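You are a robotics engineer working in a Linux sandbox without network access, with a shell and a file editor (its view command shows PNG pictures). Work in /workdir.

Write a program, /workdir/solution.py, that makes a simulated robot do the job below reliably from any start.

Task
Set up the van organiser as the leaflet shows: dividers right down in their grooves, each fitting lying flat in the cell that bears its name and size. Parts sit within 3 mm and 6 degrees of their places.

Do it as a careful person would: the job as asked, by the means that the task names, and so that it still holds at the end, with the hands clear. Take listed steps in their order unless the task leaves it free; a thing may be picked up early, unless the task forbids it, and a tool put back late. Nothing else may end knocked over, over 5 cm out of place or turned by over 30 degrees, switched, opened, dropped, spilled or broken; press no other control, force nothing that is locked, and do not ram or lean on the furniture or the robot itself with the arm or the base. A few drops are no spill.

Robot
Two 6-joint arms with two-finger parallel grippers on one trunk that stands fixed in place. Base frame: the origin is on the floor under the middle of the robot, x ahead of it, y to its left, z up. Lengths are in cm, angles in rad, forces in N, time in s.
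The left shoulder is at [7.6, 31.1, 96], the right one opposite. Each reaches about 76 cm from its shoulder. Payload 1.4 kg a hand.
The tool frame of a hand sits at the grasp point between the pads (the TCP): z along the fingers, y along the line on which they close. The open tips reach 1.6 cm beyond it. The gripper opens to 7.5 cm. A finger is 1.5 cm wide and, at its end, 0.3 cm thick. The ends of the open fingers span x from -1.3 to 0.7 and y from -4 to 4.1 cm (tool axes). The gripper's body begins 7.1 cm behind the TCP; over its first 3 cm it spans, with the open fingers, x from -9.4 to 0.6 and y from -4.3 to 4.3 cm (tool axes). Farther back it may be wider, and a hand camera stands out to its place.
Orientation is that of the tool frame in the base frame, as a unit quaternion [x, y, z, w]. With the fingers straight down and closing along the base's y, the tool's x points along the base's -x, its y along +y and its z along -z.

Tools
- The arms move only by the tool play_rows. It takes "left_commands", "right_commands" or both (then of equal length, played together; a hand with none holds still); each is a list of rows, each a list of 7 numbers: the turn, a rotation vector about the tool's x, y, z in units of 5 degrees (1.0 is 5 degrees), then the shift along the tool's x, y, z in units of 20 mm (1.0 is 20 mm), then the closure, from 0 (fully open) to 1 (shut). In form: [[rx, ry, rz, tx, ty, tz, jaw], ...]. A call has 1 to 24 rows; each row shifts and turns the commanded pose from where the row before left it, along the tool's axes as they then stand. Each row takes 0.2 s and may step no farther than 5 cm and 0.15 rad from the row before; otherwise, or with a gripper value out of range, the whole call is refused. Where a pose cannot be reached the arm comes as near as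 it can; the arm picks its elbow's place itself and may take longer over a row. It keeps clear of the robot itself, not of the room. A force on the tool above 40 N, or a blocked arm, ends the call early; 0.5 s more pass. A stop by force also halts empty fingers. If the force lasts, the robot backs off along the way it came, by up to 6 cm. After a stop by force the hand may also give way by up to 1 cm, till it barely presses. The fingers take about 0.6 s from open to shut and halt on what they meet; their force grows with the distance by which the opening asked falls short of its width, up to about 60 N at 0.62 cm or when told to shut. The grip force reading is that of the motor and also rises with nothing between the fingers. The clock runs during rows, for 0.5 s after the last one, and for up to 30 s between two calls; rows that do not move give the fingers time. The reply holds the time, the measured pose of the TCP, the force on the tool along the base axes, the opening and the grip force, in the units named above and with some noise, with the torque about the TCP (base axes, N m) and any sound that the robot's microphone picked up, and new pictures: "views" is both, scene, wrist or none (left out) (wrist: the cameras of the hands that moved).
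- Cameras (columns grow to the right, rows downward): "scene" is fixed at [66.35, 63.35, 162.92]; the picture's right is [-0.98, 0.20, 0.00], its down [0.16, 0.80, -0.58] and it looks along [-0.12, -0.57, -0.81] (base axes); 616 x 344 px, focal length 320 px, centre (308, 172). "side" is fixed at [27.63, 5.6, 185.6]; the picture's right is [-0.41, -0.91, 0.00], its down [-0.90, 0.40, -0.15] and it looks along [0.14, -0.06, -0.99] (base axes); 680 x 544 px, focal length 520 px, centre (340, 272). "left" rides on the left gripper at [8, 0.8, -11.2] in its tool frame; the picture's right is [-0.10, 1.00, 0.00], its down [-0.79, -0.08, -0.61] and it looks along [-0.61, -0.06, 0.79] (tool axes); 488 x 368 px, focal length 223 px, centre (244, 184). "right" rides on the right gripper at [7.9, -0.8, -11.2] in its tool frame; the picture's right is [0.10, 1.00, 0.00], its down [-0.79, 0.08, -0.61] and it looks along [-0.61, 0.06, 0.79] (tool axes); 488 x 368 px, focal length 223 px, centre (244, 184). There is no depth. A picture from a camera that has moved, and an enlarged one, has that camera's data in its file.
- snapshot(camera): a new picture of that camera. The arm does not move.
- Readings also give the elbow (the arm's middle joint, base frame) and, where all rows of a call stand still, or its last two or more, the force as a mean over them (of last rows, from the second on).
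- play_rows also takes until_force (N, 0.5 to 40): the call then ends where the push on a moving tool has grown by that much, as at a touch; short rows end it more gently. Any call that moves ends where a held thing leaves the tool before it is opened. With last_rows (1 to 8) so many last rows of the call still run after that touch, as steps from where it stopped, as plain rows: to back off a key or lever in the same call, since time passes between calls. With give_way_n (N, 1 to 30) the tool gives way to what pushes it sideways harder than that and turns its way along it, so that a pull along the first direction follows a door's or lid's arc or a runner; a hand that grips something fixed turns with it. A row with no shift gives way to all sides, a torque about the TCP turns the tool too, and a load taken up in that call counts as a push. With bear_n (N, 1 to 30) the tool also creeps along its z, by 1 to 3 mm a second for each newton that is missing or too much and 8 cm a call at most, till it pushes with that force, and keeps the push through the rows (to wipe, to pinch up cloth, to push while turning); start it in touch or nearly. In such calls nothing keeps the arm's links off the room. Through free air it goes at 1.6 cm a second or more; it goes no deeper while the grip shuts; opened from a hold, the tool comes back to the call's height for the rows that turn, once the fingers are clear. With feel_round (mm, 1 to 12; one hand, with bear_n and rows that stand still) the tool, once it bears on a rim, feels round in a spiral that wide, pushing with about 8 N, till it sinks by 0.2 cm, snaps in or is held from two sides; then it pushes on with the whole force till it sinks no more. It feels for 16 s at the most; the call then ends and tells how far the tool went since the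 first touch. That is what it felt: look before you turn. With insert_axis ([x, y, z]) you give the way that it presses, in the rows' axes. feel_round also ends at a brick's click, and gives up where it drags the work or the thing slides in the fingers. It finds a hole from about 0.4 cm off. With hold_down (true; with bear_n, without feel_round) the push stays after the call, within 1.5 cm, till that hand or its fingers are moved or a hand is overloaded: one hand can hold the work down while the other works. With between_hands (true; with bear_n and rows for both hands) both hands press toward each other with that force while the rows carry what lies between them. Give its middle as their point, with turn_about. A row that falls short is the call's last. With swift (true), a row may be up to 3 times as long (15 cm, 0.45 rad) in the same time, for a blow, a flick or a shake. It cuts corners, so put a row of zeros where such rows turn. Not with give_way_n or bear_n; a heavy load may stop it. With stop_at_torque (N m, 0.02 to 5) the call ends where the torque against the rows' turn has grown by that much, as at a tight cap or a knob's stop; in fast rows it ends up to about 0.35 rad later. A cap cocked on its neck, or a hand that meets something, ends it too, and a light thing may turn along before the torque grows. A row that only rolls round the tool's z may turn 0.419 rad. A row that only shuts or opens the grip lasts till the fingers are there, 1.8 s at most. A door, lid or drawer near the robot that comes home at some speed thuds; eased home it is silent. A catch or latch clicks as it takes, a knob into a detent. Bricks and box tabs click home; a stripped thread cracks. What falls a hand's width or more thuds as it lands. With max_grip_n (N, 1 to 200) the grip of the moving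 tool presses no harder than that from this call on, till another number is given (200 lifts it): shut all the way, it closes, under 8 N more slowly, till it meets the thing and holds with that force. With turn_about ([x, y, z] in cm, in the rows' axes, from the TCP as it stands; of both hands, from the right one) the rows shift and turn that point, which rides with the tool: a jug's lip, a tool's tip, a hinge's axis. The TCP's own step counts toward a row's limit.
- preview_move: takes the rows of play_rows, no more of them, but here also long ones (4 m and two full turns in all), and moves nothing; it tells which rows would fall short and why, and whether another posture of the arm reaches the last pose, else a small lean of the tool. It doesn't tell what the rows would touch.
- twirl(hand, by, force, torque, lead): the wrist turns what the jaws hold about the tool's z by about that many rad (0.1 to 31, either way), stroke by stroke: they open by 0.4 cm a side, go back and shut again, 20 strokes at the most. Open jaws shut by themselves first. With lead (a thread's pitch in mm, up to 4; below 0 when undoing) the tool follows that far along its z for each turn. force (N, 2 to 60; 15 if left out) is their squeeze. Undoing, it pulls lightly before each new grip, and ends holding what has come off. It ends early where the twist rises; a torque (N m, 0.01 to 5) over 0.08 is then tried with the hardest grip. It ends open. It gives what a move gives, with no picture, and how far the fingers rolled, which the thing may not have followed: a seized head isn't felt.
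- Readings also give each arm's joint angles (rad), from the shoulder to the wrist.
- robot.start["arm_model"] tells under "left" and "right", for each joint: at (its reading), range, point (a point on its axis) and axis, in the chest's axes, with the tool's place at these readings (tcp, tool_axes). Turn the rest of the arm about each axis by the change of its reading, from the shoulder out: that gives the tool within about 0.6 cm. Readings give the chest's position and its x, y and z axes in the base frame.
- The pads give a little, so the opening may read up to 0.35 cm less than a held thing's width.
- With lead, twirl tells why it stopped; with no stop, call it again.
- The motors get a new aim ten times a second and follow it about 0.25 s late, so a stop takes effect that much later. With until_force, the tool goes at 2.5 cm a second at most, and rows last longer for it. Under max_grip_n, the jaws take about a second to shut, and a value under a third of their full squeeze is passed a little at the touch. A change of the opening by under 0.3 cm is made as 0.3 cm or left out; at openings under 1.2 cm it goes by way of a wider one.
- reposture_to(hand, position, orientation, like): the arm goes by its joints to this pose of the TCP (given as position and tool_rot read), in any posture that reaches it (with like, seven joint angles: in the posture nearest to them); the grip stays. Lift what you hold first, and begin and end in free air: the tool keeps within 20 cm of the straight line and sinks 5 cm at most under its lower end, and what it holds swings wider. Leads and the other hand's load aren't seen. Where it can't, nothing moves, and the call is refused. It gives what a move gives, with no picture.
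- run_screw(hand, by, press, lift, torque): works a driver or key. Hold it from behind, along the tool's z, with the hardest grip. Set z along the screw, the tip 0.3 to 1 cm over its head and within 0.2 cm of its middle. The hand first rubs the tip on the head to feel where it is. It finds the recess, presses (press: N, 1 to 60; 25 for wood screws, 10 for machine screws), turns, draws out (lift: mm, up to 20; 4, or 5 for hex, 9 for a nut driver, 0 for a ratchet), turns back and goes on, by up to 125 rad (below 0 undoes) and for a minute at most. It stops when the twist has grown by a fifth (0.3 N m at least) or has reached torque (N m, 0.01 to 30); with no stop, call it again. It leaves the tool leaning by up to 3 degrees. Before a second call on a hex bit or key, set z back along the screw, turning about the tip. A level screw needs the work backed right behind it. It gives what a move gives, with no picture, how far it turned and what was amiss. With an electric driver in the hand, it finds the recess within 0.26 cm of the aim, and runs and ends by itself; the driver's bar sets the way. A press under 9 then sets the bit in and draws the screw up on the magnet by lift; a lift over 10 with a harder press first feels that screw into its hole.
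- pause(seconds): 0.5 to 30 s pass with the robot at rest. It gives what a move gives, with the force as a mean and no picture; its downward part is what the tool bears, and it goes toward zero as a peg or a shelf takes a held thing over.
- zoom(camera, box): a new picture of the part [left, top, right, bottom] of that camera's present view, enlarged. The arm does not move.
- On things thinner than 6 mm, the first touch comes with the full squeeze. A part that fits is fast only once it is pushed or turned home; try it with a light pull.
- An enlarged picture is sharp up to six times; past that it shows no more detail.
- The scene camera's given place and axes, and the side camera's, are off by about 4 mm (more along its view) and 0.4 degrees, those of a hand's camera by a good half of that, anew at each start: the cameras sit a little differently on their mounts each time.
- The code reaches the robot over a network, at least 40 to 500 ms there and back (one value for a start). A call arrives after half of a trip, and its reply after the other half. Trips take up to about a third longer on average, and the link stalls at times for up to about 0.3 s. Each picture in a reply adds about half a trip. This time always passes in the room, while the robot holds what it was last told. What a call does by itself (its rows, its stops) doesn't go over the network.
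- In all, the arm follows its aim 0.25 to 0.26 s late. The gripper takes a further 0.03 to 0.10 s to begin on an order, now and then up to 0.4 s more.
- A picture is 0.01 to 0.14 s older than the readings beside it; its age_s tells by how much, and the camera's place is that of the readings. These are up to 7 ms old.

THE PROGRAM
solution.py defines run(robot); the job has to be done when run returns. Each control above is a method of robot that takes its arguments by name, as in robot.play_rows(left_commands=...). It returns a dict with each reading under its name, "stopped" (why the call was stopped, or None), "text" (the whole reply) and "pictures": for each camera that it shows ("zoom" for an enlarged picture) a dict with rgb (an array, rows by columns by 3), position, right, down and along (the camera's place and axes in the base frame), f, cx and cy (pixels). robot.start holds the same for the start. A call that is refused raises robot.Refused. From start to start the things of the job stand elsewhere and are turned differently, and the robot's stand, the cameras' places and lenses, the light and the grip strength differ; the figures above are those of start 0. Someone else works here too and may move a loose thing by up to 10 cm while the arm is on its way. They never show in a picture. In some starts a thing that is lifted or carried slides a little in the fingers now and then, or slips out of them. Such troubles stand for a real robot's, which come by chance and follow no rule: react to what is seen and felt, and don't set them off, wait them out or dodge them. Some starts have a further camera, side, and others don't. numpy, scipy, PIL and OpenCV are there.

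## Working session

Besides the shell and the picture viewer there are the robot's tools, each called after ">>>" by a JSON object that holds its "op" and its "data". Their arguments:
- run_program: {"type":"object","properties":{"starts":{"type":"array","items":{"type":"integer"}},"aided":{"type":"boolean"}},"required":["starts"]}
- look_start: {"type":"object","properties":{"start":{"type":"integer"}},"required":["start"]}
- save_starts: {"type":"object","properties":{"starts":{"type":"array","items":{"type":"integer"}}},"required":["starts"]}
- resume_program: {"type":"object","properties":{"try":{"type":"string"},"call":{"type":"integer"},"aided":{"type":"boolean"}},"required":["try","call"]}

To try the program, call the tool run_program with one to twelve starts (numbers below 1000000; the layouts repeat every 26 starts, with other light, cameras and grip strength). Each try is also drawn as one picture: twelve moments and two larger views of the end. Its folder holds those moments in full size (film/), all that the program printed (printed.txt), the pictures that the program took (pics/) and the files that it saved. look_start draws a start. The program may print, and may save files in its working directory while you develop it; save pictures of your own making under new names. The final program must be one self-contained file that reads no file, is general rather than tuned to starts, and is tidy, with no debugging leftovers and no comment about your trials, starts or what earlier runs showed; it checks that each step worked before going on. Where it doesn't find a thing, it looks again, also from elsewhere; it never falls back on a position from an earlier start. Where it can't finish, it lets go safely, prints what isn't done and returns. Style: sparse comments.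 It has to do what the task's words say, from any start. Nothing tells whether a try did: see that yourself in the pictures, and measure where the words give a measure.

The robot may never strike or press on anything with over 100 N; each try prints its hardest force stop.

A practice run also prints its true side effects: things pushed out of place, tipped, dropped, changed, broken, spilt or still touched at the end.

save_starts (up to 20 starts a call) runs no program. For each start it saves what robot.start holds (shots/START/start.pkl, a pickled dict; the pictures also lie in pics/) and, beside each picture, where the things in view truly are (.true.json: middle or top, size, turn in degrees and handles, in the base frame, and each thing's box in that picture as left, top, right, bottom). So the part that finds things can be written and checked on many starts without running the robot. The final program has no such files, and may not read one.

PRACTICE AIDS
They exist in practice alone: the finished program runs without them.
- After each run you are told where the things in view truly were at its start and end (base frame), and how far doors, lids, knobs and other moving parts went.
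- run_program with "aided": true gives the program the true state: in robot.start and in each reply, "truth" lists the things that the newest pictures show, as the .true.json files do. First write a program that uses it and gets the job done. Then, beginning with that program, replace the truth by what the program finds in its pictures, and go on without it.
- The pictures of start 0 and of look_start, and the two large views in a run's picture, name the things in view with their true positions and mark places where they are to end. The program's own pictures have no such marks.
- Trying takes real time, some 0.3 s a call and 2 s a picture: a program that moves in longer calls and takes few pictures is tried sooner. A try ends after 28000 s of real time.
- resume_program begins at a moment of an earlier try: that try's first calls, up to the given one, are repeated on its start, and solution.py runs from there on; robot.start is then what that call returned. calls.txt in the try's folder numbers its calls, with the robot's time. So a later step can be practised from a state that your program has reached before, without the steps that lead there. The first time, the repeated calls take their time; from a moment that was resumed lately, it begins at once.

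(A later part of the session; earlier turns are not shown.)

>>> {"op": "run_program", "data": {"starts": [1,8,22,13,21,25,10,23], "aided": true}}

```text
start 1: the program ran to its end; ended at 2108 s after 1164 calls; force stops 0; side effects: none; picture: runs/021_start1/film.png
truly, at the start (base frame, cm): large cross middle [39.9, -28.0, 74.5], turned 166.0 degrees; yellow divider middle [47.8, 37.0, 75.0], turned -90.0 degrees; large tee middle [52.2, -47.8, 73.8], turned -141.0 degrees; yellow divider middle [47.8, 33.6, 75.0], turned -90.0 degrees; large elbow middle [72.8, 27.5, 73.9], turned -173.0 degrees; yellow divider middle [47.8, 30.2, 75.0], turned -90.0 degrees; large coupling middle [38.1, -20.0, 74.1], turned -174.0 degrees; small coupling middle [62.0, 20.6, 74.2], turned 126.0 degrees; yellow divider middle [47.8, 26.8, 75.0], turned -90.0 degrees; small elbow middle [69.6, -29.7, 74.2], turned 169.0 degrees; yellow divider middle [47.8, 23.4, 75.0], turned -90.0 degrees; small tee middle [64.1, -38.0, 74.2], turned -170.0 degrees; yellow divider middle [47.8, 20.0, 75.0], turned -90.0 degrees; small cross middle [54.2, -30.5, 74.2], turned -171.0 degrees; blue thermometer middle [64.8, 47.4, 74.3], turned -90.0 degrees; red thermometer middle [64.8, 54.6, 74.3], turned -90.0 degrees
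truly, at the end (base frame, cm): large cross middle [61.1, 9.1, 74.9], turned 0.0 degrees; yellow divider middle [51.0, 9.1, 75.4], turned -90.0 degrees; large tee middle [61.1, -1.4, 74.9], turned -90.0 degrees; yellow divider middle [51.0, 0.1, 75.4], turned -90.0 degrees; large elbow middle [61.3, -10.5, 74.9], turned -89.0 degrees; yellow divider middle [51.0, -8.9, 75.4], turned -90.0 degrees; large coupling middle [61.2, -17.8, 74.9], turned 180.0 degrees; small coupling middle [51.1, 12.0, 74.6], turned 179.0 degrees; yellow divider middle [61.1, 3.1, 75.4], turned -90.0 degrees; small elbow middle [51.1, 4.5, 74.6], turned -89.0 degrees; yellow divider middle [61.2, -5.9, 75.4], turned -90.0 degrees; small tee middle [51.2, -4.4, 74.6], turned -90.0 degrees; yellow divider middle [61.2, -14.9, 75.4], turned -90.0 degrees; small cross middle [51.1, -14.9, 74.6], turned -90.0 degrees
All dividers and fittings are in place.

start 8: the program ran to its end; ended at 1988 s after 1051 calls; force stops 0; side effects: none; picture: runs/021_start8/film.png
truly, at the start (base frame, cm): large cross middle [34.5, -30.0, 74.5], turned 179.0 degrees; yellow divider middle [42.8, 27.0, 75.0], turned -90.0 degrees; large tee middle [47.2, -51.8, 74.5], turned -128.0 degrees; yellow divider middle [42.8, 23.6, 75.0], turned -90.0 degrees; large elbow middle [59.7, 10.5, 74.5], turned 37.0 degrees; yellow divider middle [42.8, 20.2, 75.0], turned -90.0 degrees; large coupling middle [39.3, -55.9, 74.2], turned 98.0 degrees; small coupling middle [72.3, 17.5, 73.0], turned -127.0 degrees; yellow divider middle [42.8, 16.8, 75.0], turned -90.0 degrees; small elbow middle [69.6, -44.9, 73.0], turned 1.0 degrees; yellow divider middle [42.8, 13.4, 75.0], turned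 -90.0 degrees; small tee middle [60.8, -49.5, 74.2], turned -82.0 degrees; yellow divider middle [42.8, 10.0, 75.0], turned -90.0 degrees; small cross middle [35.8, -44.0, 74.2], turned 144.0 degrees; blue thermometer middle [59.8, 37.4, 74.3], turned -90.0 degrees; red thermometer middle [59.8, 44.6, 74.3], turned -90.0 degrees
truly, at the end (base frame, cm): large cross middle [56.4, -0.8, 74.9], turned 180.0 degrees; yellow divider middle [46.4, -0.7, 75.4], turned -90.0 degrees; large tee middle [56.4, -11.2, 74.9], turned -90.0 degrees; yellow divider middle [46.4, -9.8, 75.4], turned -90.0 degrees; large elbow middle [56.3, -20.3, 74.9], turned -91.0 degrees; yellow divider middle [46.3, -18.8, 75.4], turned -90.0 degrees; large coupling middle [56.2, -27.8, 74.9], turned 180.0 degrees; small coupling middle [46.2, 2.2, 74.6], turned 179.0 degrees; yellow divider middle [56.4, -6.8, 75.4], turned -90.0 degrees; small elbow middle [46.3, -5.3, 74.6], turned -89.0 degrees; yellow divider middle [56.4, -15.8, 75.4], turned -90.0 degrees; small tee middle [46.3, -14.2, 74.6], turned -90.0 degrees; yellow divider middle [56.4, -24.8, 75.4], turned -90.0 degrees; small cross middle [46.3, -24.8, 74.6], turned 179.0 degrees
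All dividers and fittings are in place.

start 22: the program ran to its end; ended at 2311 s after 1335 calls; force stops 0; side effects: none; picture: runs/021_start22/film.png
truly, at the start (base frame, cm): large cross middle [52.8, -37.1, 74.1], turned 172.0 degrees; yellow divider middle [47.8, 47.0, 75.0], turned -90.0 degrees; large tee middle [71.6, -37.8, 73.3], turned -170.0 degrees; yellow divider middle [47.8, 43.6, 75.0], turned -90.0 degrees; large elbow middle [69.9, 41.7, 74.5], turned -140.0 degrees; yellow divider middle [47.8, 40.2, 75.0], turned -90.0 degrees; large coupling middle [40.6, -15.0, 74.5], turned -11.0 degrees; small coupling middle [63.2, 30.7, 74.2], turned -107.0 degrees; yellow divider middle [47.8, 36.8, 75.0], turned -90.0 degrees; small elbow middle [63.6, -18.5, 74.2], turned -174.0 degrees; yellow divider middle [47.8, 33.4, 75.0], turned -90.0 degrees; small tee middle [75.6, -25.3, 73.0], turned -149.0 degrees; yellow divider middle [47.8, 30.0, 75.0], turned -90.0 degrees; small cross middle [50.7, -20.3, 74.2], turned 72.0 degrees; van organiser middle [56.3, 7.0, 75.2], turned -90.0 degrees; organiser kit board middle [55.3, 7.0, 73.2], turned -90.0 degrees
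truly, at the end (base frame, cm): large cross middle [61.1, 19.1, 74.9], turned 0.0 degrees; yellow divider middle [50.9, 19.0, 75.4], turned -90.0 degrees; large tee middle [60.8, 8.5, 74.9], turned -91.0 degrees; yellow divider middle [50.8, 10.0, 75.4], turned -90.0 degrees; large elbow middle [60.8, -0.5, 74.9], turned -90.0 degrees; yellow divider middle [50.8, 1.0, 75.4], turned -90.0 degrees; large coupling middle [60.8, -8.0, 74.9], turned 0.0 degrees; small coupling middle [50.9, 22.1, 74.6], turned -1.0 degrees; yellow divider middle [61.0, 13.0, 75.4], turned -90.0 degrees; small elbow middle [50.8, 14.5, 74.6], turned -91.0 degrees; yellow divider middle [60.9, 4.0, 75.4], turned -90.0 degrees; small tee middle [50.8, 5.3, 74.6], turned -91.0 degrees; yellow divider middle [60.9, -5.0, 75.4], turned -90.0 degrees; small cross middle [50.7, -5.0, 74.6], turned 90.0 degrees
All dividers and fittings are in place.

start 13: the program ran to its end; ended at 1884 s after 1064 calls; force stops 0; side effects: none; picture: runs/021_start13/film.png
truly, at the start (base frame, cm): large cross middle [44.8, -23.5, 74.5], turned -83.0 degrees; yellow divider middle [47.8, 42.0, 75.0], turned -90.0 degrees; large tee middle [56.7, -37.5, 74.5], turned -39.0 degrees; yellow divider middle [47.8, 38.6, 75.0], turned -90.0 degrees; large elbow middle [66.6, 28.4, 74.5], turned 66.0 degrees; yellow divider middle [47.8, 35.2, 75.0], turned -90.0 degrees; large coupling middle [43.8, -31.1, 74.5], turned 6.0 degrees; small coupling middle [62.0, 34.3, 74.2], turned -180.0 degrees; yellow divider middle [47.8, 31.8, 75.0], turned -90.0 degrees; small elbow middle [74.4, -34.5, 73.0], turned -120.0 degrees; yellow divider middle [47.8, 28.4, 75.0], turned -90.0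 degrees; small tee middle [65.8, -34.5, 74.2], turned -82.0 degrees; yellow divider middle [47.8, 25.0, 75.0], turned -90.0 degrees; small cross middle [55.3, -23.5, 74.2], turned -85.0 degrees; van organiser middle [56.3, 2.0, 75.2], turned -90.0 degrees; organiser kit board middle [55.3, 2.0, 73.2], turned -90.0 degrees
truly, at the end (base frame, cm): large cross middle [61.2, 14.5, 74.9], turned -89.0 degrees; yellow divider middle [51.0, 14.4, 75.4], turned -89.0 degrees; large tee middle [61.3, 3.9, 74.9], turned -89.0 degrees; yellow divider middle [51.2, 5.4, 75.4], turned -89.0 degrees; large elbow middle [61.3, -5.0, 74.9], turned -89.0 degrees; yellow divider middle [51.2, -3.6, 75.4], turned -89.0 degrees; large coupling middle [62.0, -14.2, 74.9], turned 1.0 degrees; small coupling middle [62.0, 34.3, 74.2], turned -180.0 degrees; yellow divider middle [61.1, 8.5, 75.4], turned -89.0 degrees; small elbow middle [74.4, -34.5, 73.0], turned -120.0 degrees; yellow divider middle [61.3, -0.5, 75.4], turned -89.0 degrees; small tee middle [51.2, 0.9, 74.6], turned -90.0 degrees; yellow divider middle [61.4, -9.5, 75.4], turned -89.0 degrees; small cross middle [51.3, -9.5, 74.6], turned -90.0 degrees
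Stopped: it is taking too long.
Not in place: coupling 22, elbow 15, coupling 15

start 21: the program ran to its end; ended at 2313 s after 1093 calls; force stops 0; side effects: none; picture: runs/021_start21/film.png
truly, at the start (base frame, cm): large cross middle [39.5, -14.2, 74.5], turned 3.0 degrees; yellow divider middle [47.8, 42.0, 75.0], turned -90.0 degrees; large tee middle [52.8, -37.5, 74.5], turned 112.0 degrees; yellow divider middle [47.8, 38.6, 75.0], turned -90.0 degrees; large elbow middle [68.2, 27.6, 74.5], turned 111.0 degrees; yellow divider middle [47.8, 35.2, 75.0], turned -90.0 degrees; large coupling middle [43.5, -25.4, 74.5], turned 175.0 degrees; small coupling middle [60.5, 40.3, 74.2], turned -85.0 degrees; yellow divider middle [47.8, 31.8, 75.0], turned -90.0 degrees; small elbow middle [74.7, -28.2, 73.0], turned -34.0 degrees; yellow divider middle [47.8, 28.4, 75.0], turned -90.0 degrees; small tee middle [65.8, -34.5, 74.2], turned -82.0 degrees; yellow divider middle [47.8, 25.0, 75.0], turned -90.0 degrees; small cross middle [55.3, -23.5, 74.2], turned -85.0 degrees
truly, at the end (base frame, cm): large cross middle [61.1, 13.8, 74.9], turned 90.0 degrees; yellow divider middle [51.1, 13.7, 75.4], turned -90.0 degrees; large tee middle [61.2, 3.4, 74.9], turned -90.0 degrees; yellow divider middle [51.2, 4.8, 75.4], turned -90.0 degrees; large elbow middle [61.3, -5.6, 74.9], turned -89.0 degrees; yellow divider middle [51.2, -4.3, 75.4], turned -89.0 degrees; large coupling middle [61.4, -13.2, 74.9], turned -179.0 degrees; small coupling middle [51.0, 16.8, 74.6], turned -1.0 degrees; yellow divider middle [61.2, 7.8, 75.4], turned -89.0 degrees; small elbow middle [51.2, 9.2, 74.6], turned -90.0 degrees; yellow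 divider middle [61.3, -1.2, 75.4], turned -90.0 degrees; small tee middle [51.2, 0.3, 74.6], turned -89.0 degrees; yellow divider middle [61.4, -10.2, 75.4], turned -89.0 degrees; small cross middle [51.4, -10.3, 74.6], turned -90.0 degrees
All dividers and fittings are in place.

start 25: the program ran to its end; ended at 1982 s after 1109 calls; force stops 0; side effects: none; picture: runs/021_start25/film.png
truly, at the start (base frame, cm): large cross middle [42.0, -40.0, 74.5], turned -99.0 degrees; yellow divider middle [47.8, 32.0, 75.0], turned -90.0 degrees; large tee middle [66.1, -48.1, 74.5], turned 159.0 degrees; yellow divider middle [47.8, 28.6, 75.0], turned -90.0 degrees; large elbow middle [71.3, 20.6, 74.0], turned -169.0 degrees; yellow divider middle [47.8, 25.2, 75.0], turned -90.0 degrees; large coupling middle [42.1, -55.9, 73.3], turned 173.0 degrees; small coupling middle [63.8, 28.5, 74.2], turned -90.0 degrees; yellow divider middle [47.8, 21.8, 75.0], turned -90.0 degrees; small elbow middle [75.8, -34.7, 73.0], turned -11.0 degrees; yellow divider middle [47.8, 18.4, 75.0], turned -90.0 degrees; small tee middle [65.3, -31.5, 74.2], turned -3.0 degrees; yellow divider middle [47.8, 15.0, 75.0], turned -90.0 degrees; small cross middle [55.3, -33.5, 74.2], turned -85.0 degrees; blue thermometer middle [64.8, 42.4, 74.3], turned -90.0 degrees; red thermometer middle [64.8, 49.6, 74.3], turned -90.0 degrees
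truly, at the end (base frame, cm): large cross middle [60.8, 4.1, 74.9], turned 0.0 degrees; yellow divider middle [50.9, 4.0, 75.4], turned -90.0 degrees; large tee middle [61.0, -6.4, 74.9], turned -89.0 degrees; yellow divider middle [50.9, -5.0, 75.4], turned -90.0 degrees; large elbow middle [61.1, -15.7, 74.9], turned -89.0 degrees; yellow divider middle [51.0, -14.0, 75.4], turned -90.0 degrees; large coupling middle [61.1, -22.9, 74.9], turned -178.0 degrees; small coupling middle [50.9, 7.1, 74.6], turned -179.0 degrees; yellow divider middle [61.1, -2.0, 75.4], turned -89.0 degrees; small elbow middle [51.1, -0.7, 74.6], turned 1.0 degrees; yellow divider middle [61.1, -10.9, 75.4], turned -90.0 degrees; small tee middle [51.0, -9.5, 74.6], turned -90.0 degrees; yellow divider middle [61.2, -19.9, 75.4], turned -90.0 degrees; small cross middle [51.0, -20.0, 74.6], turned -90.0 degrees
All dividers and fittings are in place.

start 10: the program ran to its end; ended at 1485 s after 858 calls; force stops 0; side effects: none; picture: runs/021_start10/film.png
truly, at the start (base frame, cm): large cross middle [29.8, -33.7, 74.5], turned 19.0 degrees; yellow divider middle [37.8, 37.0, 75.0], turned -90.0 degrees; large tee middle [47.3, -37.9, 74.5], turned 176.0 degrees; yellow divider middle [37.8, 33.6, 75.0], turned -90.0 degrees; large elbow middle [60.6, 28.6, 74.5], turned -62.0 degrees; yellow divider middle [37.8, 30.2, 75.0], turned -90.0 degrees; large coupling middle [33.9, -44.0, 74.5], turned -19.0 degrees; small coupling middle [53.8, 33.5, 74.2], turned -90.0 degrees; yellow divider middle [37.8, 26.8, 75.0], turned -90.0 degrees; small elbow middle [56.2, -25.4, 74.2], turned 82.0 degrees; yellow divider middle [37.8, 23.4, 75.0], turned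 -90.0 degrees; small tee middle [57.0, -35.6, 74.2], turned -126.0 degrees; yellow divider middle [37.8, 20.0, 75.0], turned -90.0 degrees; small cross middle [45.3, -28.5, 74.2], turned -85.0 degrees; blue thermometer middle [54.8, 47.4, 74.3], turned -90.0 degrees; red thermometer middle [54.8, 54.6, 74.3], turned -90.0 degrees
truly, at the end (base frame, cm): large cross middle [51.2, 9.0, 74.9], turned -179.0 degrees; yellow divider middle [41.0, 9.0, 75.4], turned -90.0 degrees; large tee middle [51.2, -1.4, 74.9], turned -90.0 degrees; yellow divider middle [41.1, 0.1, 75.4], turned -90.0 degrees; large elbow middle [51.2, -10.6, 74.9], turned -90.0 degrees; yellow divider middle [41.1, -9.0, 75.4], turned -90.0 degrees; large coupling middle [51.2, -18.0, 74.9], turned 0.0 degrees; small coupling middle [40.9, 12.0, 74.6], turned 0.0 degrees; yellow divider middle [51.2, 3.0, 75.4], turned -90.0 degrees; small elbow middle [41.2, 4.7, 74.6], turned -89.0 degrees; yellow divider middle [51.1, -6.0, 75.4], turned -90.0 degrees; small tee middle [41.1, -4.4, 74.6], turned -90.0 degrees; yellow divider middle [51.1, -15.0, 75.4], turned -90.0 degrees; small cross middle [41.2, -15.0, 74.6], turned -4.0 degrees; blue thermometer middle [54.8, 47.4, 74.3], turned -90.0 degrees; red thermometer middle [54.8, 54.6, 74.3], turned -90.0 degrees
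All dividers and fittings are in place.

start 23: the program ran to its end; ended at 2194 s after 1176 calls; force stops 0; side effects: none; picture: runs/021_start23/film.png
truly, at the start (base frame, cm): large cross middle [40.3, -40.3, 74.5], turned -76.0 degrees; yellow divider middle [47.8, 27.0, 75.0], turned -90.0 degrees; large tee middle [53.4, -54.2, 74.5], turned -68.0 degrees; yellow divider middle [47.8, 23.6, 75.0], turned -90.0 degrees; large elbow middle [70.8, 21.0, 74.5], turned 111.0 degrees; yellow divider middle [47.8, 20.2, 75.0], turned -90.0 degrees; large coupling middle [45.1, -55.0, 74.5], turned 145.0 degrees; small coupling middle [62.4, 15.3, 74.2], turned -152.0 degrees; yellow divider middle [47.8, 16.8, 75.0], turned -90.0 degrees; small elbow middle [74.3, -43.7, 73.0], turned 155.0 degrees; yellow divider middle [47.8, 13.4, 75.0], turned -90.0 degrees; small tee middle [64.2, -41.1, 74.2], turned 90.0 degrees; yellow divider middle [47.8, 10.0, 75.0], turned -90.0 degrees; small cross middle [55.3, -38.5, 74.2], turned -85.0 degrees; van organiser middle [56.3, -13.0, 75.2], turned -90.0 degrees; organiser kit board middle [55.3, -13.0, 73.2], turned -90.0 degrees
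truly, at the end (base frame, cm): large cross middle [60.9, -1.3, 74.9], turned -90.0 degrees; yellow divider middle [50.8, -1.3, 75.4], turned -90.0 degrees; large tee middle [61.0, -11.6, 74.9], turned -90.0 degrees; yellow divider middle [50.9, -10.3, 75.4], turned -90.0 degrees; large elbow middle [61.1, -20.6, 74.9], turned -90.0 degrees; yellow divider middle [51.0, -19.2, 75.4], turned -90.0 degrees; large coupling middle [61.1, -28.3, 74.9], turned -180.0 degrees; small coupling middle [50.8, 1.9, 74.6], turned 180.0 degrees; yellow divider middle [61.1, -7.2, 75.4], turned -90.0 degrees; small elbow middle [51.0, -5.8, 74.6], turned -90.0 degrees; yellow divider middle [61.0, -16.2, 75.4], turned -90.0 degrees; small tee middle [50.9, -14.9, 74.6], turned -90.0 degrees; yellow divider middle [61.2, -25.2, 75.4], turned -90.0 degrees; small cross middle [51.1, -25.2, 74.6], turned -90.0 degrees
All dividers and fittings are in place.
```

```bash
cd /workdir; for k in 13 25; do echo == $k; grep -n "^PUT\|TROUBLE\|MOVED\|STOP\|LOST\|ROUND\|FIND\|MISSING\|REFUS\|SHOVED\|TIGHT\|DROP\|CRASH" runs/021_start$k/log.txt | cut -c1-200; done
```

```text
== 13
41:ROUND
46:PUT divider left 1.6 from [-8.6 23.1  1.8] to [-5.2  9.   2.2] w 0.2 z [ 0.24  0.   -0.97] 199.6
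71:PUT divider right 0.5 from [-5.   9.   2.2] to [  5.1 -12.    2.2] w 0.2 z [ 0.67  0.   -0.74] 267.3
102:PUT divider left 0.6 from [-8.5 26.4  1.9] to [ 5.  -3.1  2.2] w 0.2 z [ 0.67  0.   -0.75] 371.1
132:PUT divider left 0.3 from [-8.6 29.9  1.9] to [5.  5.9 2.2] w 0.2 z [ 0.55  0.   -0.83] 481.5
162:PUT divider left 0.2 from [-8.6 33.3  1.9] to [-5.1 -6.1  2.2] w 0.2 z [ 0.5  -0.01 -0.87] 582.8
192:PUT divider left 0.1 from [-8.5 36.7  2. ] to [-5.1  2.8  2.2] w 0.2 z [ 0.31  0.   -0.95] 675.9
222:PUT divider left 0.1 from [-8.5 40.1  1.9] to [-5.2 11.8  2.2] w 0.2 z [ 0.24  0.01 -0.97] 761.3
250:PUT cross 22 left 4.1 from [-11.6 -25.6   1.3] to [ 4.9 11.9  1.7] w 2.596 z [ 0.22 -0.59 -0.78] 835.4
266:PUT cross 22 left 1.7 from [ 4.6 11.9  1.7] to [ 4.8 11.9  1.7] w 2.596 z [ 0.54  0.03 -0.84] 899.5
283:PUT tee 22 right 5.0 from [ -0.3 -40.7   1.3] to [-15.2 -18.9   1.3] w 2.596 z [ 0.18  0.2  -0.96] 955.8
297:PUT tee 22 left 2.9 from [-15.2 -18.9   1.3] to [3.6 1.3 1.7] w 2.596 z [ 0.27 -0.58 -0.77] 995.1
314:PUT elbow 22 left 5.8 from [11.1 24.8  1.3] to [-6.4 -3.   1.7] w 2.596 z [ 0.45 -0.2  -0.87] 1055.2
328:PUT elbow 22 right 3.3 from [-6.4 -2.5  1.7] to [ 3.6 -6.3  1.7] w 2.596 z [-0.01  0.62 -0.78] 1110.9
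347:PUT coupling 22 right 1.7 from [-12.5 -33.1   1.3] to [  5.  -15.1   1.7] w 2.596 z [ 0.43  0.06 -0.9 ] 1185.6
363:PUT coupling 22 right 2.4 from [  4.8 -15.2   1.7] to [  5.1 -15.2   1.7] w 2.596 z [ 0.43  0.02 -0.9 ] 1232.7
370:STOP right stopped in row 7 (right hand): the held thing left the tool; the commanded pose is now the measured one "clock: 1253.9\nleft_position: [22.76, 48.04, 100.8]\nleft_tool_rot: [-0.007, 1.0
371:TROUBLE coupling 22 the arm was stopped
373:MOVED large coupling [  4.7 -15.2   1.7] -> [  4.5 -15.5   1.7] 0 1.0
393:PUT coupling 22 right 5.0 from [  4.5 -15.6   1.7] to [  5.  -15.2   1.7] w 2.596 z [ 0.43 -0.14 -0.89] 1308.4
411:PUT coupling 22 right 3.9 from [  5.1 -14.8   1.7] to [  5.1 -15.2   1.7] w 2.596 z [ 0.41  0.08 -0.91] 1374.0
426:TROUBLE placing coupling 22 the coupling 22 has slid in the fingers
429:STOP right stopped in row 8 (right hand): the held thing left the tool; the commanded pose is now the measured one "clock: 1424.4\nleft_position: [57.22, -1.24, 89.78]\nleft_tool_rot: [0.863, 0.32
430:TROUBLE placing coupling 22 the arm was stopped
431:TROUBLE coupling 22 the arm was stopped
450:PUT coupling 22 right 9.0 from [  5.7 -16.7   1.7] to [  5.1 -15.1   1.7] w 2.596 z [ 0.6 -0.  -0.8] 1471.4
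457:TROUBLE coupling 22 the coupling 22 was missed
460:PUT coupling 22 right 10.4 from [  5.7 -16.7   1.7] to [  5.1 -15.1   1.7] w 2.596 z [ 0.41  0.   -0.91] 1512.0
467:TROUBLE coupling 22 the coupling 22 was missed
470:PUT coupling 22 right 12.0 from [  5.6 -16.7   1.7] to [  5.1 -15.    1.7] w 2.596 z [ 0.7   0.01 -0.71] 1553.3
477:TROUBLE coupling 22 the coupling 22 was missed
480:PUT coupling 22 right 14.2 from [  5.7 -16.6   1.7] to [  5.2 -14.9   1.7] w 2.596 z [ 0.46  0.2  -0.86] 1598.3
487:TROUBLE coupling 22 the coupling 22 was missed
493:PUT cross 15 right 1.9 from [ -1.  -25.6   1. ] to [ -4.9 -11.8   1.4] w 1.93 z [ 0.24  0.03 -0.97] 1643.6
510:PUT tee 15 right 2.4 from [  8.4 -36.8   1. ] to [-6.2 -1.1  1.4] w 1.93 z [ 0.61  0.11 -0.78] 1692.7
515:TROUBLE tee 15 the hand met something
518:PUT tee 15 right 5.5 from [  8.3 -36.9   1. ] to [-6.2 -1.1  1.4] w 1.93 z [ 0.74  0.1  -0.67] 1715.3
529:TROUBLE placing tee 15 the tee 15 has slid in the fingers
540:TROUBLE elbow 15 the hands cannot get at the elbow 15
543:TROUBLE elbow 15 the hands cannot get at the elbow 15
546:TROUBLE elbow 15 the hands cannot get at the elbow 15
549:TROUBLE elbow 15 the hands cannot get at the elbow 15
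552:TROUBLE elbow 15 the hands cannot get at the elbow 15
555:TROUBLE elbow 15 the hands cannot get at the elbow 15
558:TROUBLE elbow 15 the hands cannot get at the elbow 15
559:CRASH Traceback (most recent call last):
== 25
39:ROUND
44:PUT divider right 0.7 from [-8.6 23.1  1.8] to [  4.9 -11.9   2.2] w 0.2 z [ 0.67 -0.   -0.74] 231.3
74:PUT divider right 4.3 from [-8.5 26.5  1.8] to [ 5.  -3.   2.2] w 0.2 z [ 0.76 -0.   -0.65] 345.8
80:TROUBLE divider the hand met something
85:PUT divider left 1.4 from [-8.6 26.5  1.9] to [-5.1  9.1  2.2] w 0.2 z [ 0.37 -0.   -0.93] 398.4
110:PUT divider right 1.2 from [-5.1  9.   2.2] to [ 5.  -3.   2.2] w 0.2 z [ 0.44  0.   -0.9 ] 482.8
141:PUT divider left 0.7 from [-8.6 30.   1.9] to [5.  6.1 2.2] w 0.2 z [ 0.72  0.   -0.7 ] 581.6
171:PUT divider left 0.7 from [-8.6 33.3  1.9] to [-5.1 -5.9  2.2] w 0.2 z [ 0.77  0.   -0.64] 694.3
201:PUT divider left 0.3 from [-8.6 36.8  1.9] to [-5.2  3.   2.2] w 0.2 z [ 0.5   0.   -0.87] 801.7
231:PUT divider left 0.1 from [-8.6 40.2  2. ] to [-5.3 12.   2.2] w 0.2 z [ 0.3   0.   -0.95] 898.3
259:PUT cross 22 right 4.1 from [-14.3 -32.1   1.3] to [ 4.8 12.1  1.7] w 2.596 z [ 0.43 -0.35 -0.83] 974.6
278:PUT tee 22 right 4.3 from [ 10.4 -39.    1.3] to [3.5 1.6 1.7] w 2.596 z [ 0.61 -0.32 -0.72] 1048.8
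297:PUT elbow 22 left 5.4 from [16.1 30.2  1.3] to [-12.7 -12.    1.3] w 2.596 z [ 0.79  0.25 -0.56] 1132.8
311:PUT elbow 22 right 2.0 from [-13.1 -11.5   1.2] to [ 3.5 -6.2  1.7] w 2.596 z [ 0.25 -0.36 -0.9 ] 1204.5
328:PUT coupling 22 right 1.3 from [-14.3 -48.    0.3] to [  4.9 -14.9   1.7] w 2.596 z [ 0.28 -0.01 -0.96] 1259.8
345:PUT cross 15 right 1.9 from [ -1.  -25.6   1. ] to [ -5.2 -12.    1.4] w 1.93 z [ 0.24  0.03 -0.97] 1318.4
362:PUT tee 15 right 5.3 from [  9. -25.   1.] to [-14.5 -23.4   1. ] w 1.93 z [ 0.35 -0.03 -0.94] 1366.0
376:PUT tee 15 right 1.8 from [-14.8 -23.3   1. ] to [-6.7 -1.6  1.4] w 1.93 z [ 0.01  0.24 -0.97] 1415.2
393:PUT elbow 15 right 10.0 from [ 17.9 -27.9  -0.2] to [-11.4 -30.    1. ] w 4.552 z [ 0.74 -0.15 -0.65] 1472.2
407:PUT elbow 15 right 2.3 from [-11.5 -29.9   1. ] to [-6.8  8.8  1.4] w 1.93 z [ 0.36  0.41 -0.84] 1526.3
414:STOP right stopped in row 8 (right hand): the held thing left the tool; the commanded pose is now the measured one "clock: 1544.6\nleft_position: [22.59, 47.66, 100.59]\nleft_tool_rot: [0.003, 1.0
415:TROUBLE elbow 15 the arm was stopped
417:MOVED small elbow [ -9.5 -29.8   1. ] -> [-13.4 -23.9   1. ] 180 151.0
435:PUT elbow 15 right 3.8 from [-12.9 -25.8   1. ] to [-6.8  8.8  1.4] w 1.93 z [-0.11  0.05 -0.99] 1580.8
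451:PUT elbow 15 left 2.9 from [-6.8  9.   1.2] to [-6.8  8.8  1.4] w 1.93 z [ 0.62 -0.05 -0.78] 1641.2
468:PUT coupling 15 left 4.0 from [ 7.5 36.7  1. ] to [-5.4 14.9  1.4] w 5.594 z [ 0.5   0.   -0.86] 1706.7
484:PUT coupling 15 left 2.0 from [-5.3 14.8  1.4] to [-5.5 15.   1.4] w 1.93 z [ 0.24 -0.   -0.97] 1775.6
500:STOP left None "clock: 1816.3\nleft_position: [52.19, 7.29, 75.64]\nleft_tool_rot: [-0.026, 0.995, -0.002, 0.092]\nleft_wrist_force: [1.1, -0.1, -0.2]\nleft_mean force: [1.35, -0.63, 0.09]\nleft_t
504:ROUND
```

View /workdir/runs/021_start25/film.png

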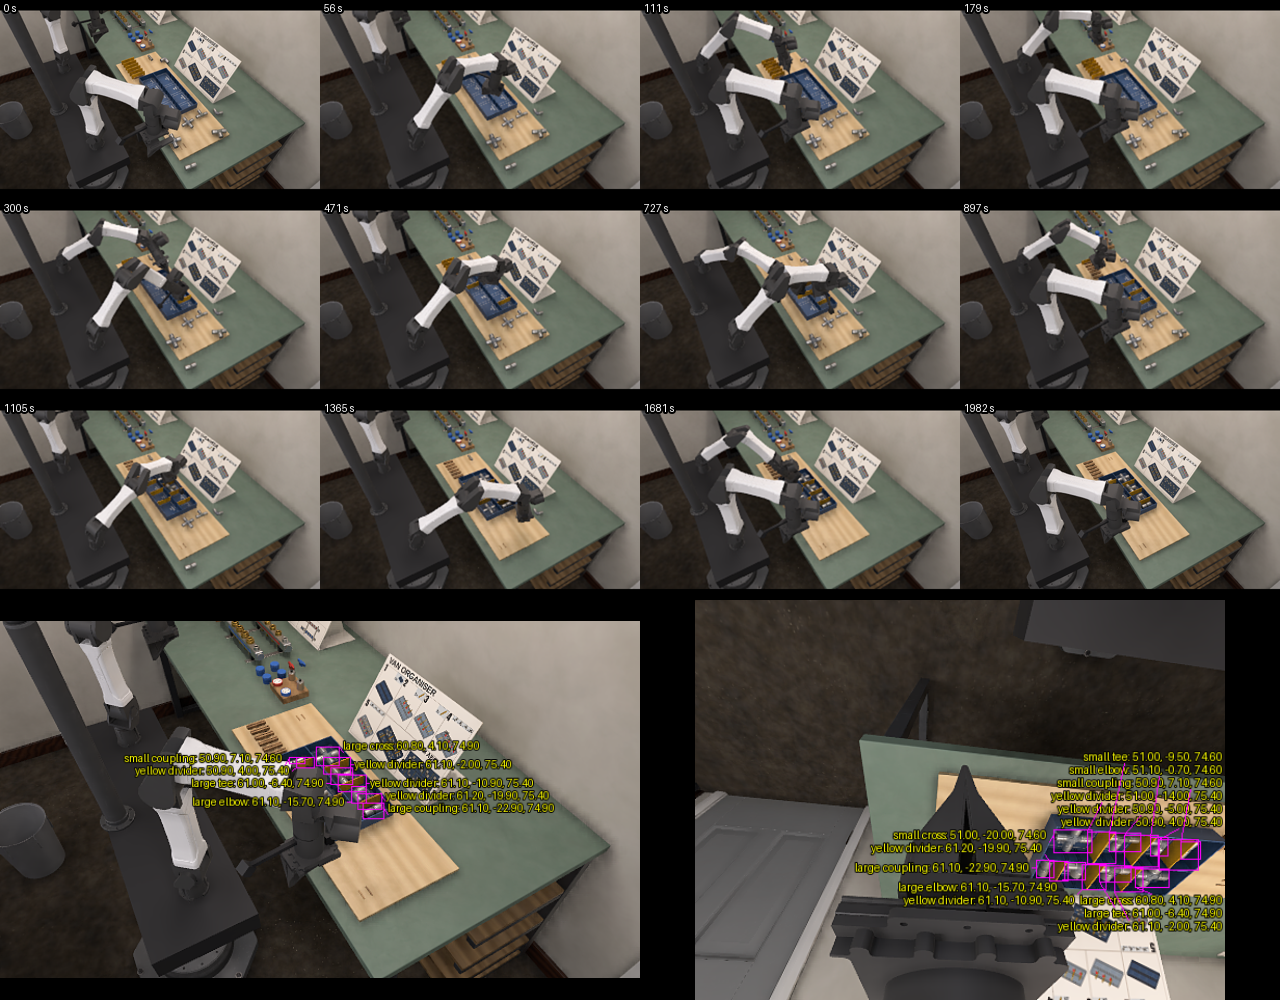

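```bash
cd /workdir; for k in 1 8 22 21 10 23; do echo == $k; grep -n "^PUT [ceth]\|TROUBLE\|MOVED\|STOP\|LOST\|ROUND\|FIND\|MISSING\|REFUS\|SHOVED\|TIGHT\|DROP\|CRASH" runs/021_start$k/log.txt | cut -c1-130; done
```

```text
== 1
39:PUT coupling 22 right 3.0 from [-18.2 -17.1   0.9] to [ -8.5 -31.    1.3] w 2.596 z [ 0.57  0.08 -0.82] 193.7
53:ROUND
262:PUT cross 22 left 5.3 from [-16.5 -25.1   1.3] to [ 0.5 30.   1.3] w 2.596 z [ 0.76 -0.24 -0.6 ] 936.3
265:TROUBLE cross 22 the hand met something
268:PUT cross 22 left 5.8 from [-16.5 -25.1   1.3] to [ 0.5 30.   1.3] w 2.596 z [ 0.   -0.7  -0.72] 976.7
282:PUT cross 22 left 1.8 from [ 0.6 30.   1.3] to [ 4.8 12.1  1.7] w 2.596 z [ 0.15 -0.59 -0.8 ] 1050.6
299:PUT tee 22 right 2.6 from [ -5.  -44.1   1. ] to [3.5 1.6 1.7] w 2.596 z [ 0.42 -0.22 -0.88] 1121.1
315:PUT tee 22 right 3.0 from [4.1 1.6 1.7] to [3.6 1.6 1.7] w 2.596 z [ 0.62 -0.01 -0.78] 1179.7
331:PUT tee 22 right 2.7 from [3.8 1.5 1.7] to [3.5 1.6 1.7] w 2.596 z [ 0.62  0.03 -0.78] 1228.4
352:PUT elbow 22 left 9.2 from [17.6 31.9 -0. ] to [-14.    0.7   1.3] w 4.987 z [ 0.75  0.11 -0.65] 1320.4
363:TROUBLE placing elbow 22 the elbow 22 has slid in the fingers
393:PUT elbow 22 right 1.8 from [-17.2  -0.2   1.2] to [ 3.6 -6.1  1.7] w 2.596 z [ 0.59  0.43 -0.68] 1447.9
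398:TROUBLE elbow 22 the hand met something
401:PUT elbow 22 left 4.5 from [-17.3  -0.3   1.2] to [-13.6   1.6   1.3] w 2.596 z [ 0.53  0.35 -0.77] 1475.4
415:PUT elbow 22 right 4.5 from [-14.    1.6   1.3] to [ 3.6 -6.1  1.7] w 2.596 z [ 0.59  0.09 -0.81] 1530.0
426:TROUBLE placing elbow 22 the elbow 22 has slid in the fingers
437:PUT coupling 22 right 1.3 from [ -8.3 -31.1   1.6] to [  4.9 -14.9   1.7] w 2.596 z [ 0.29 -0.06 -0.96] 1609.7
453:PUT coupling 22 right 2.6 from [  5.3 -14.8   1.7] to [  5.  -14.9   1.7] w 2.596 z [ 0.31  0.06 -0.95] 1660.6
472:PUT cross 15 right 1.9 from [ -2.1 -27.6   1. ] to [ -5.2 -11.9   1.4] w 1.93 z [ 0.05 -0.24 -0.97] 1712.5
489:PUT tee 15 right 2.4 from [  7.7 -33.9   1. ] to [-6.6 -1.4  1.4] w 1.93 z [ 0.62  0.1  -0.78] 1767.0
506:PUT elbow 15 right 2.4 from [ 14.9 -25.8   1. ] to [-6.6  9.   1.4] w 1.93 z [ 0.55 -0.1  -0.83] 1823.5
517:TROUBLE placing elbow 15 the elbow 15 has slid in the fingers
528:PUT coupling 15 left 2.2 from [ 5.8 23.6  1. ] to [-5.3 15.1  1.4] w 1.93 z [ 0.32 -0.46 -0.83] 1906.7
545:ROUND
== 8
41:PUT coupling 22 right 2.9 from [-12.1 -43.    1.2] to [ -8.5 -22.    1.3] w 2.596 z [ 0.01  0.16 -0.99] 178.7
45:MOVED large tee [ -4.1 -38.8   1.3] -> [  1.5 -31.7   1.3] 0 -129.0
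144:ROUND
327:PUT cross 22 right 1.7 from [-16.8 -17.    1.3] to [ 5.1 12.2  1.7] w 2.596 z [ 0.43 -0.12 -0.89] 1151.1
330:STOP right None "clock: 1159.4\nleft_position: [23.08, 48.14, 100.27]\nleft_tool_rot: [0.0, 1.0, 0.001, 0.003]\nleft_wrist_for
331:TROUBLE cross 22 the arm was stopped
334:PUT cross 22 right 1.8 from [-16.7 -17.    1.3] to [ 5.2 12.2  1.7] w 2.596 z [ 0.12  0.4  -0.91] 1165.5
351:PUT tee 22 right 1.1 from [  0.6 -30.9   1.3] to [3.8 1.7 1.7] w 2.596 z [ 0.26 -0.21 -0.94] 1221.7
393:PUT elbow 22 left 3.3 from [ 8.2 21.7  1.3] to [-12.9   5.1   1.3] w 2.596 z [ 0.29 -0.4  -0.87] 1342.5
407:PUT elbow 22 right 1.2 from [-13.    5.1   1.3] to [ 3.8 -6.   1.7] w 2.596 z [-0.07  0.24 -0.97] 1408.6
426:PUT coupling 22 right 1.8 from [ -8.4 -21.9   1.1] to [  5.1 -14.8   1.7] w 2.596 z [ 0.16  0.06 -0.98] 1474.2
443:PUT cross 15 right 1.8 from [-15.5 -31.    1. ] to [ -5.  -11.8   1.4] w 1.93 z [-0.06 -0.09 -0.99] 1525.4
460:PUT tee 15 right 2.4 from [  8.2 -36.8   1. ] to [-6.4 -1.3  1.4] w 1.93 z [ 0.61  0.11 -0.78] 1575.7
477:PUT elbow 15 right 6.2 from [ 16.9 -33.3  -0.2] to [ -8.2 -23.    1. ] w 1.93 z [ 0.76  0.05 -0.65] 1635.6
488:TROUBLE placing elbow 15 the elbow 15 has slid in the fingers
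496:PUT elbow 15 right 1.7 from [ -8.3 -23.    1. ] to [-6.4  9.1  1.4] w 1.93 z [ 0.1   0.03 -0.99] 1691.0
513:PUT coupling 15 left 6.2 from [21.2 30.7 -0.2] to [-5.  15.2  1.4] w 5.594 z [ 0.65 -0.42 -0.63] 1758.1
529:PUT coupling 15 left 2.0 from [-5.  15.6  1.4] to [-5.  15.2  1.4] w 1.93 z [ 0.26  0.02 -0.97] 1807.5
544:ROUND
== 22
39:ROUND
57:TROUBLE placing divider the hand met something
162:TROUBLE placing divider the divider is not in its groove
244:PUT cross 22 right 3.8 from [ -3.6 -44.4   1. ] to [-14.5 -30.    1.3] w 2.596 z [ 0.06  0.45 -0.89] 811.5
258:PUT cross 22 left 1.9 from [-14.8 -29.8   1.3] to [ 4.8 11.8  1.7] w 2.596 z [ 0.34 -0.36 -0.87] 855.4
263:TROUBLE cross 22 the hand met something
266:PUT cross 22 left 5.2 from [-14.7 -29.9   1.3] to [ 4.8 11.8  1.7] w 2.596 z [ 0.43 -0.56 -0.71] 895.4
269:TROUBLE cross 22 the hand met something
272:PUT cross 22 right 3.7 from [-14.9 -29.8   1.3] to [-14.5 -29.    1.3] w 2.596 z [ 0.25 -0.3  -0.92] 932.4
286:PUT cross 22 right 4.3 from [-14.9 -29.1   1.3] to [-14.5 -30.    1.3] w 2.596 z [ 0.32 -0.22 -0.92] 972.3
300:PUT cross 22 left 2.4 from [-14.7 -30.1   1.3] to [ 4.9 11.8  1.7] w 2.596 z [ 0.16 -0.5  -0.85] 1008.4
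303:TROUBLE cross 22 the hand met something
306:PUT cross 22 right 4.0 from [-14.8 -30.2   1.3] to [-14.5 -30.    1.3] w 2.596 z [ 0.24  0.02 -0.97] 1043.0
320:PUT cross 22 right 3.9 from [-14.8 -30.    1.3] to [-14.5 -30.    1.3] w 2.596 z [ 0.32 -0.22 -0.92] 1080.1
337:PUT tee 22 right 8.2 from [ 15.2 -43.8   0.1] to [ -6.6 -12.4   1.7] w 2.596 z [ 0.78  0.09 -0.62] 1124.7
348:TROUBLE placing tee 22 the tee 22 has slid in the fingers
356:PUT tee 22 left 1.8 from [ -6.7 -12.6   1.7] to [3.4 1.3 1.7] w 2.596 z [ 0.51  0.12 -0.85] 1192.6
368:STOP left None "clock: 1248.5\nleft_position: [62.18, 7.74, 76.74]\nleft_tool_rot: [-0.01, 0.956, -0.038, 0.291]\nleft_wrist_f
373:PUT tee 22 left 1.7 from [3.6 1.2 1.7] to [3.4 1.3 1.7] w 2.596 z [ 0.52 -0.04 -0.85] 1265.7
390:PUT elbow 22 left 5.8 from [13.8 36.7  1.3] to [-1.4 34.6  1.3] w 2.596 z [ 0.46  0.43 -0.78] 1322.1
408:PUT elbow 22 left 3.2 from [-1.6 33.7  1.3] to [ 3.4 -6.4  1.7] w 2.596 z [ 0.6  -0.16 -0.78] 1398.5
425:PUT coupling 22 right 2.2 from [-15.7 -22.1   1.3] to [  4.6 -15.2   1.7] w 2.596 z [ 0.51 -0.08 -0.86] 1461.5
442:PUT cross 15 right 1.9 from [ -5.8 -27.5   1. ] to [ -5.4 -12.1   1.4] w 1.93 z [ 0.23 -0.07 -0.97] 1514.3
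459:PUT tee 15 right 9.8 from [ 18.7 -31.3  -0.2] to [-15.2   6.2   1. ] w 1.93 z [ 0.69  0.38 -0.61] 1560.3
475:PUT tee 15 left 2.1 from [-15.1   6.    1. ] to [-6.9 -1.5  1.4] w 1.93 z [ 0.14 -0.18 -0.97] 1629.4
487:STOP left None "clock: 1663.3\nleft_position: [51.66, 4.46, 76.05]\nleft_tool_rot: [0.007, 0.991, -0.003, 0.133]\nleft_wrist_f
495:PUT elbow 15 right 4.5 from [  8.5 -24.2   1. ] to [-6.7  8.7  1.4] w 1.93 z [ 0.61 -0.05 -0.79] 1699.0
512:PUT coupling 15 left 3.3 from [ 7.  23.8  1. ] to [-5.3 15.   1.4] w 1.93 z [ 0.12 -0.29 -0.95] 1761.4
527:ROUND
560:PUT cross 22 right 3.5 from [-15.1 -30.    1.3] to [-14.5 -24.    1.3] w 2.596 z [ 0.32 -0.22 -0.92] 1917.2
574:PUT cross 22 left 3.2 from [-14.9 -24.1   1.3] to [ 4.7 11.9  1.7] w 2.596 z [ 0.35 -0.06 -0.93] 1960.6
585:TROUBLE placing cross 22 the cross 22 has slid in the fingers
601:PUT cross 22 left 1.8 from [ 5.  11.9  1.7] to [ 4.6 12.   1.7] w 2.596 z [ 0.5   0.   -0.87] 2064.9
613:STOP left None "clock: 2102.4\nleft_position: [63.07, 18.81, 76.46]\nleft_tool_rot: [-0.008, 0.962, -0.008, 0.273]\nleft_wrist
638:ROUND
== 21
39:ROUND
248:PUT cross 22 left 1.7 from [-16.9 -16.2   1.3] to [ 4.8 11.8  1.7] w 2.596 z [ 0.07 -0.57 -0.82] 1022.7
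265:PUT tee 22 right 5.0 from [ -2.3 -39.1   1.3] to [-14.8 -20.7   1.3] w 2.596 z [ 0.1  -0.24 -0.97] 1112.2
279:PUT tee 22 left 3.0 from [-14.8 -20.8   1.3] to [3.6 1.2 1.7] w 2.596 z [ 0.6  -0.23 -0.77] 1175.8
290:TROUBLE placing tee 22 the tee 22 has slid in the fingers
300:PUT tee 22 left 2.9 from [3.4 1.4 1.7] to [3.6 1.3 1.7] w 2.596 z [ 0.64 -0.03 -0.77] 1264.6
317:PUT elbow 22 left 5.2 from [13.6 24.9  1.2] to [-14.8 -20.3   1.3] w 2.596 z [ 0.56  0.19 -0.81] 1321.8
328:TROUBLE placing elbow 22 the hand met something
336:PUT elbow 22 right 2.4 from [-14.7 -19.8   1.3] to [ 3.7 -6.5  1.7] w 2.596 z [-0.09  0.55 -0.83] 1417.6
353:PUT coupling 22 right 1.6 from [-12.7 -27.5   1.3] to [  5.1 -15.2   1.7] w 2.596 z [ 0.43 -0.02 -0.9 ] 1486.6
371:PUT coupling 22 right 2.2 from [  5.7 -15.1   1.7] to [  5.2 -15.2   1.7] w 2.596 z [ 0.43  0.03 -0.9 ] 1573.2
387:PUT coupling 22 right 2.2 from [  5.4 -15.1   1.7] to [  5.2 -15.2   1.7] w 2.596 z [ 0.43  0.02 -0.9 ] 1637.6
404:PUT cross 15 right 1.9 from [ -1.  -25.5   1. ] to [ -5.  -12.2   1.4] w 1.93 z [ 0.24  0.03 -0.97] 1689.5
420:PUT cross 15 right 1.9 from [ -5.3 -12.3   1.4] to [ -5.  -12.3   1.4] w 1.93 z [ 0.24  0.01 -0.97] 1747.1
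437:PUT tee 15 right 2.4 from [  8.3 -36.7   1. ] to [-6.4 -1.7  1.4] w 1.93 z [ 0.61  0.11 -0.78] 1797.2
454:PUT elbow 15 right 8.1 from [ 16.5 -30.5  -0.2] to [-15.2  17.    1. ] w 1.93 z [ 0.72 -0.31 -0.62] 1869.7
466:STOP right None "clock: 1934.7\nleft_position: [22.15, 48.03, 100.8]\nleft_tool_rot: [0.003, 1.0, 0.007, -0.004]\nleft_wrist_f
469:PUT elbow 15 left 2.6 from [-15.1  17.    0.8] to [-6.6  8.6  1.4] w 1.93 z [ 0.04  0.24 -0.97] 1955.9
486:PUT coupling 15 left 3.1 from [ 4.3 38.6  1. ] to [-5.2 14.8  1.4] w 1.93 z [ 0.21 -0.22 -0.95] 2020.2
497:TROUBLE placing coupling 15 the coupling 15 has slid in the fingers
506:ROUND
== 10
39:ROUND
127:SHOVED 0.862 0.397 0.001 True
132:SHOVED -0.889 -0.516 0.0 True
224:PUT cross 22 right 1.4 from [-16.5 -30.8   1.3] to [ 4.8 12.   1.7] w 2.596 z [ 0.13 -0.47 -0.87] 741.5
235:TROUBLE placing cross 22 the hand met something
246:PUT tee 22 right 1.1 from [  1.2 -33.7   1.3] to [3.6 1.6 1.7] w 2.596 z [-0.03 -0.27 -0.96] 829.0
263:PUT elbow 22 left 2.7 from [12.6 32.2  1.3] to [ 3.7 -6.1  1.7] w 2.596 z [ 0.31 -0.43 -0.85] 896.6
266:TROUBLE elbow 22 the hand met something
269:PUT elbow 22 left 3.0 from [12.8 32.1  1.3] to [ 3.7 -6.1  1.7] w 2.596 z [ 0.55  0.29 -0.78] 911.1
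281:STOP left None "clock: 948.9\nleft_position: [51.84, -10.15, 76.91]\nleft_tool_rot: [0.001, 0.937, -0.022, 0.349]\nleft_wrist_
287:PUT coupling 22 right 1.4 from [-12.6 -41.3   1.3] to [  4.9 -15.    1.7] w 2.596 z [ 0.04  0.01 -1.  ] 976.8
304:PUT cross 15 right 1.9 from [ -1.  -25.6   1. ] to [ -5.1 -12.    1.4] w 1.93 z [ 0.24  0.03 -0.97] 1023.0
311:STOP right stopped in row 6 (right hand): the held thing left the tool; the commanded pose is now the measured one "clock: 104
312:TROUBLE cross 15 the arm was stopped
331:PUT cross 15 right 1.9 from [ -1.2 -25.4   1. ] to [ -5.2 -11.9   1.4] w 1.93 z [ 0.1   0.01 -0.99] 1080.0
348:PUT tee 15 right 1.8 from [  9.6 -31.9   1. ] to [-6.7 -1.5  1.4] w 1.93 z [ 0.19 -0.15 -0.97] 1130.6
365:PUT elbow 15 right 1.9 from [ 11.3 -24.1   1. ] to [-6.5  9.   1.4] w 1.93 z [-0.02 -0.08 -1.  ] 1184.4
382:PUT coupling 15 left 2.5 from [ 7.6 36.6  1. ] to [-5.3 15.1  1.4] w 1.93 z [-0.03 -0.3  -0.95] 1249.1
398:PUT coupling 15 left 2.0 from [-5.6 14.7  1.4] to [-5.2 15.1  1.4] w 1.93 z [ 0.26 -0.03 -0.96] 1301.4
413:ROUND
== 23
40:ROUND
249:PUT cross 22 right 2.2 from [-16.1 -27.4   1.3] to [ 4.6 11.8  1.7] w 2.596 z [ 0.61  0.17 -0.77] 974.2
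266:PUT tee 22 right 1.6 from [ -4.2 -42.    1.2] to [3.5 1.4 1.7] w 2.596 z [ 0.54  0.26 -0.8 ] 1042.8
279:SHOVED 1.338 0.049 0.001 True
284:PUT elbow 22 left 4.2 from [16.2 33.4  1.3] to [-14.8  16.7   1.3] w 2.596 z [ 0.72  0.25 -0.65] 1118.5
296:      look left no tray [ 87 158 109 232] MISSING
297:TROUBLE elbow 22 the tray has moved
299:SHOVED -1.258 -0.028 0.003 True
300:FIND TRAY [-0.26 -0.11  0.  ] False
303:PUT elbow 22 right 1.5 from [-14.8  17.    1.3] to [ 3.5 -6.3  1.7] w 2.596 z [-0.    0.34 -0.94] 1194.9
316:SHOVED 0.658 -0.235 0.002 True
321:PUT coupling 22 right 1.3 from [-10.9 -42.6   1.4] to [  5.7 -15.3   1.7] w 2.596 z [ 0.25 -0.14 -0.96] 1267.8
329:SHOVED -0.763 0.055 -0.003 True
339:PUT cross 15 right 1.9 from [ -0.6 -25.6   1. ] to [ -5.  -12.3   1.4] w 1.93 z [ 0.24  0.03 -0.97] 1326.8
358:PUT tee 15 right 6.0 from [  9.6 -28.4   0.7] to [-11.3 -28.3   1. ] w 1.93 z [ 0.44 -0.03 -0.9 ] 1394.9
372:PUT tee 15 right 1.9 from [-11.7 -28.1   1. ] to [-6.6 -1.9  1.4] w 1.93 z [ 0.03 -0.08 -1.  ] 1450.8
393:PUT elbow 15 right 5.5 from [ 20.  -30.2  -0.2] to [-14.    7.9   1. ] w 1.93 z [ 0.69 -0.34 -0.64] 1530.8
398:TROUBLE elbow 15 the elbow 15 has gone
405:PUT elbow 15 right 8.7 from [ 20.6 -30.5  -0.2] to [-15.    9.9   1. ] w 1.93 z [ 0.71 -0.29 -0.64] 1591.6
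419:PUT elbow 15 right 2.0 from [-16.    9.4   1. ] to [-6.9  8.7  1.4] w 1.93 z [ 0.05  0.06 -1.  ] 1653.5
437:PUT elbow 15 right 2.0 from [-6.9  8.9  1.3] to [-6.8  8.8  1.4] w 1.93 z [ 0.25 -0.01 -0.97] 1715.1
456:PUT coupling 15 left 2.3 from [ 6.2 28.4  1. ] to [-5.3 14.8  1.4] w 1.93 z [ 0.42  0.19 -0.89] 1793.4
471:ROUND
505:      look right no tray [169 169 244 244] MISSING
506:TROUBLE tee 22 the tray has moved
508:FIND TRAY [-0.32 -0.13  0.  ] False
510:SHOVED 0.978 -0.056 -0.001 True
518:PUT coupling 22 right 2.9 from [  5.  -15.4   1.7] to [  5.8 -15.2   1.7] w 2.596 z [ 0.26 -0.02 -0.96] 2002.1
520:SHOVED -0.915 -0.111 -0.002 True
525:TROUBLE coupling 22 the hand met something
527:SHOVED 0.623 0.08 -0.001 True
542:ROUND
```

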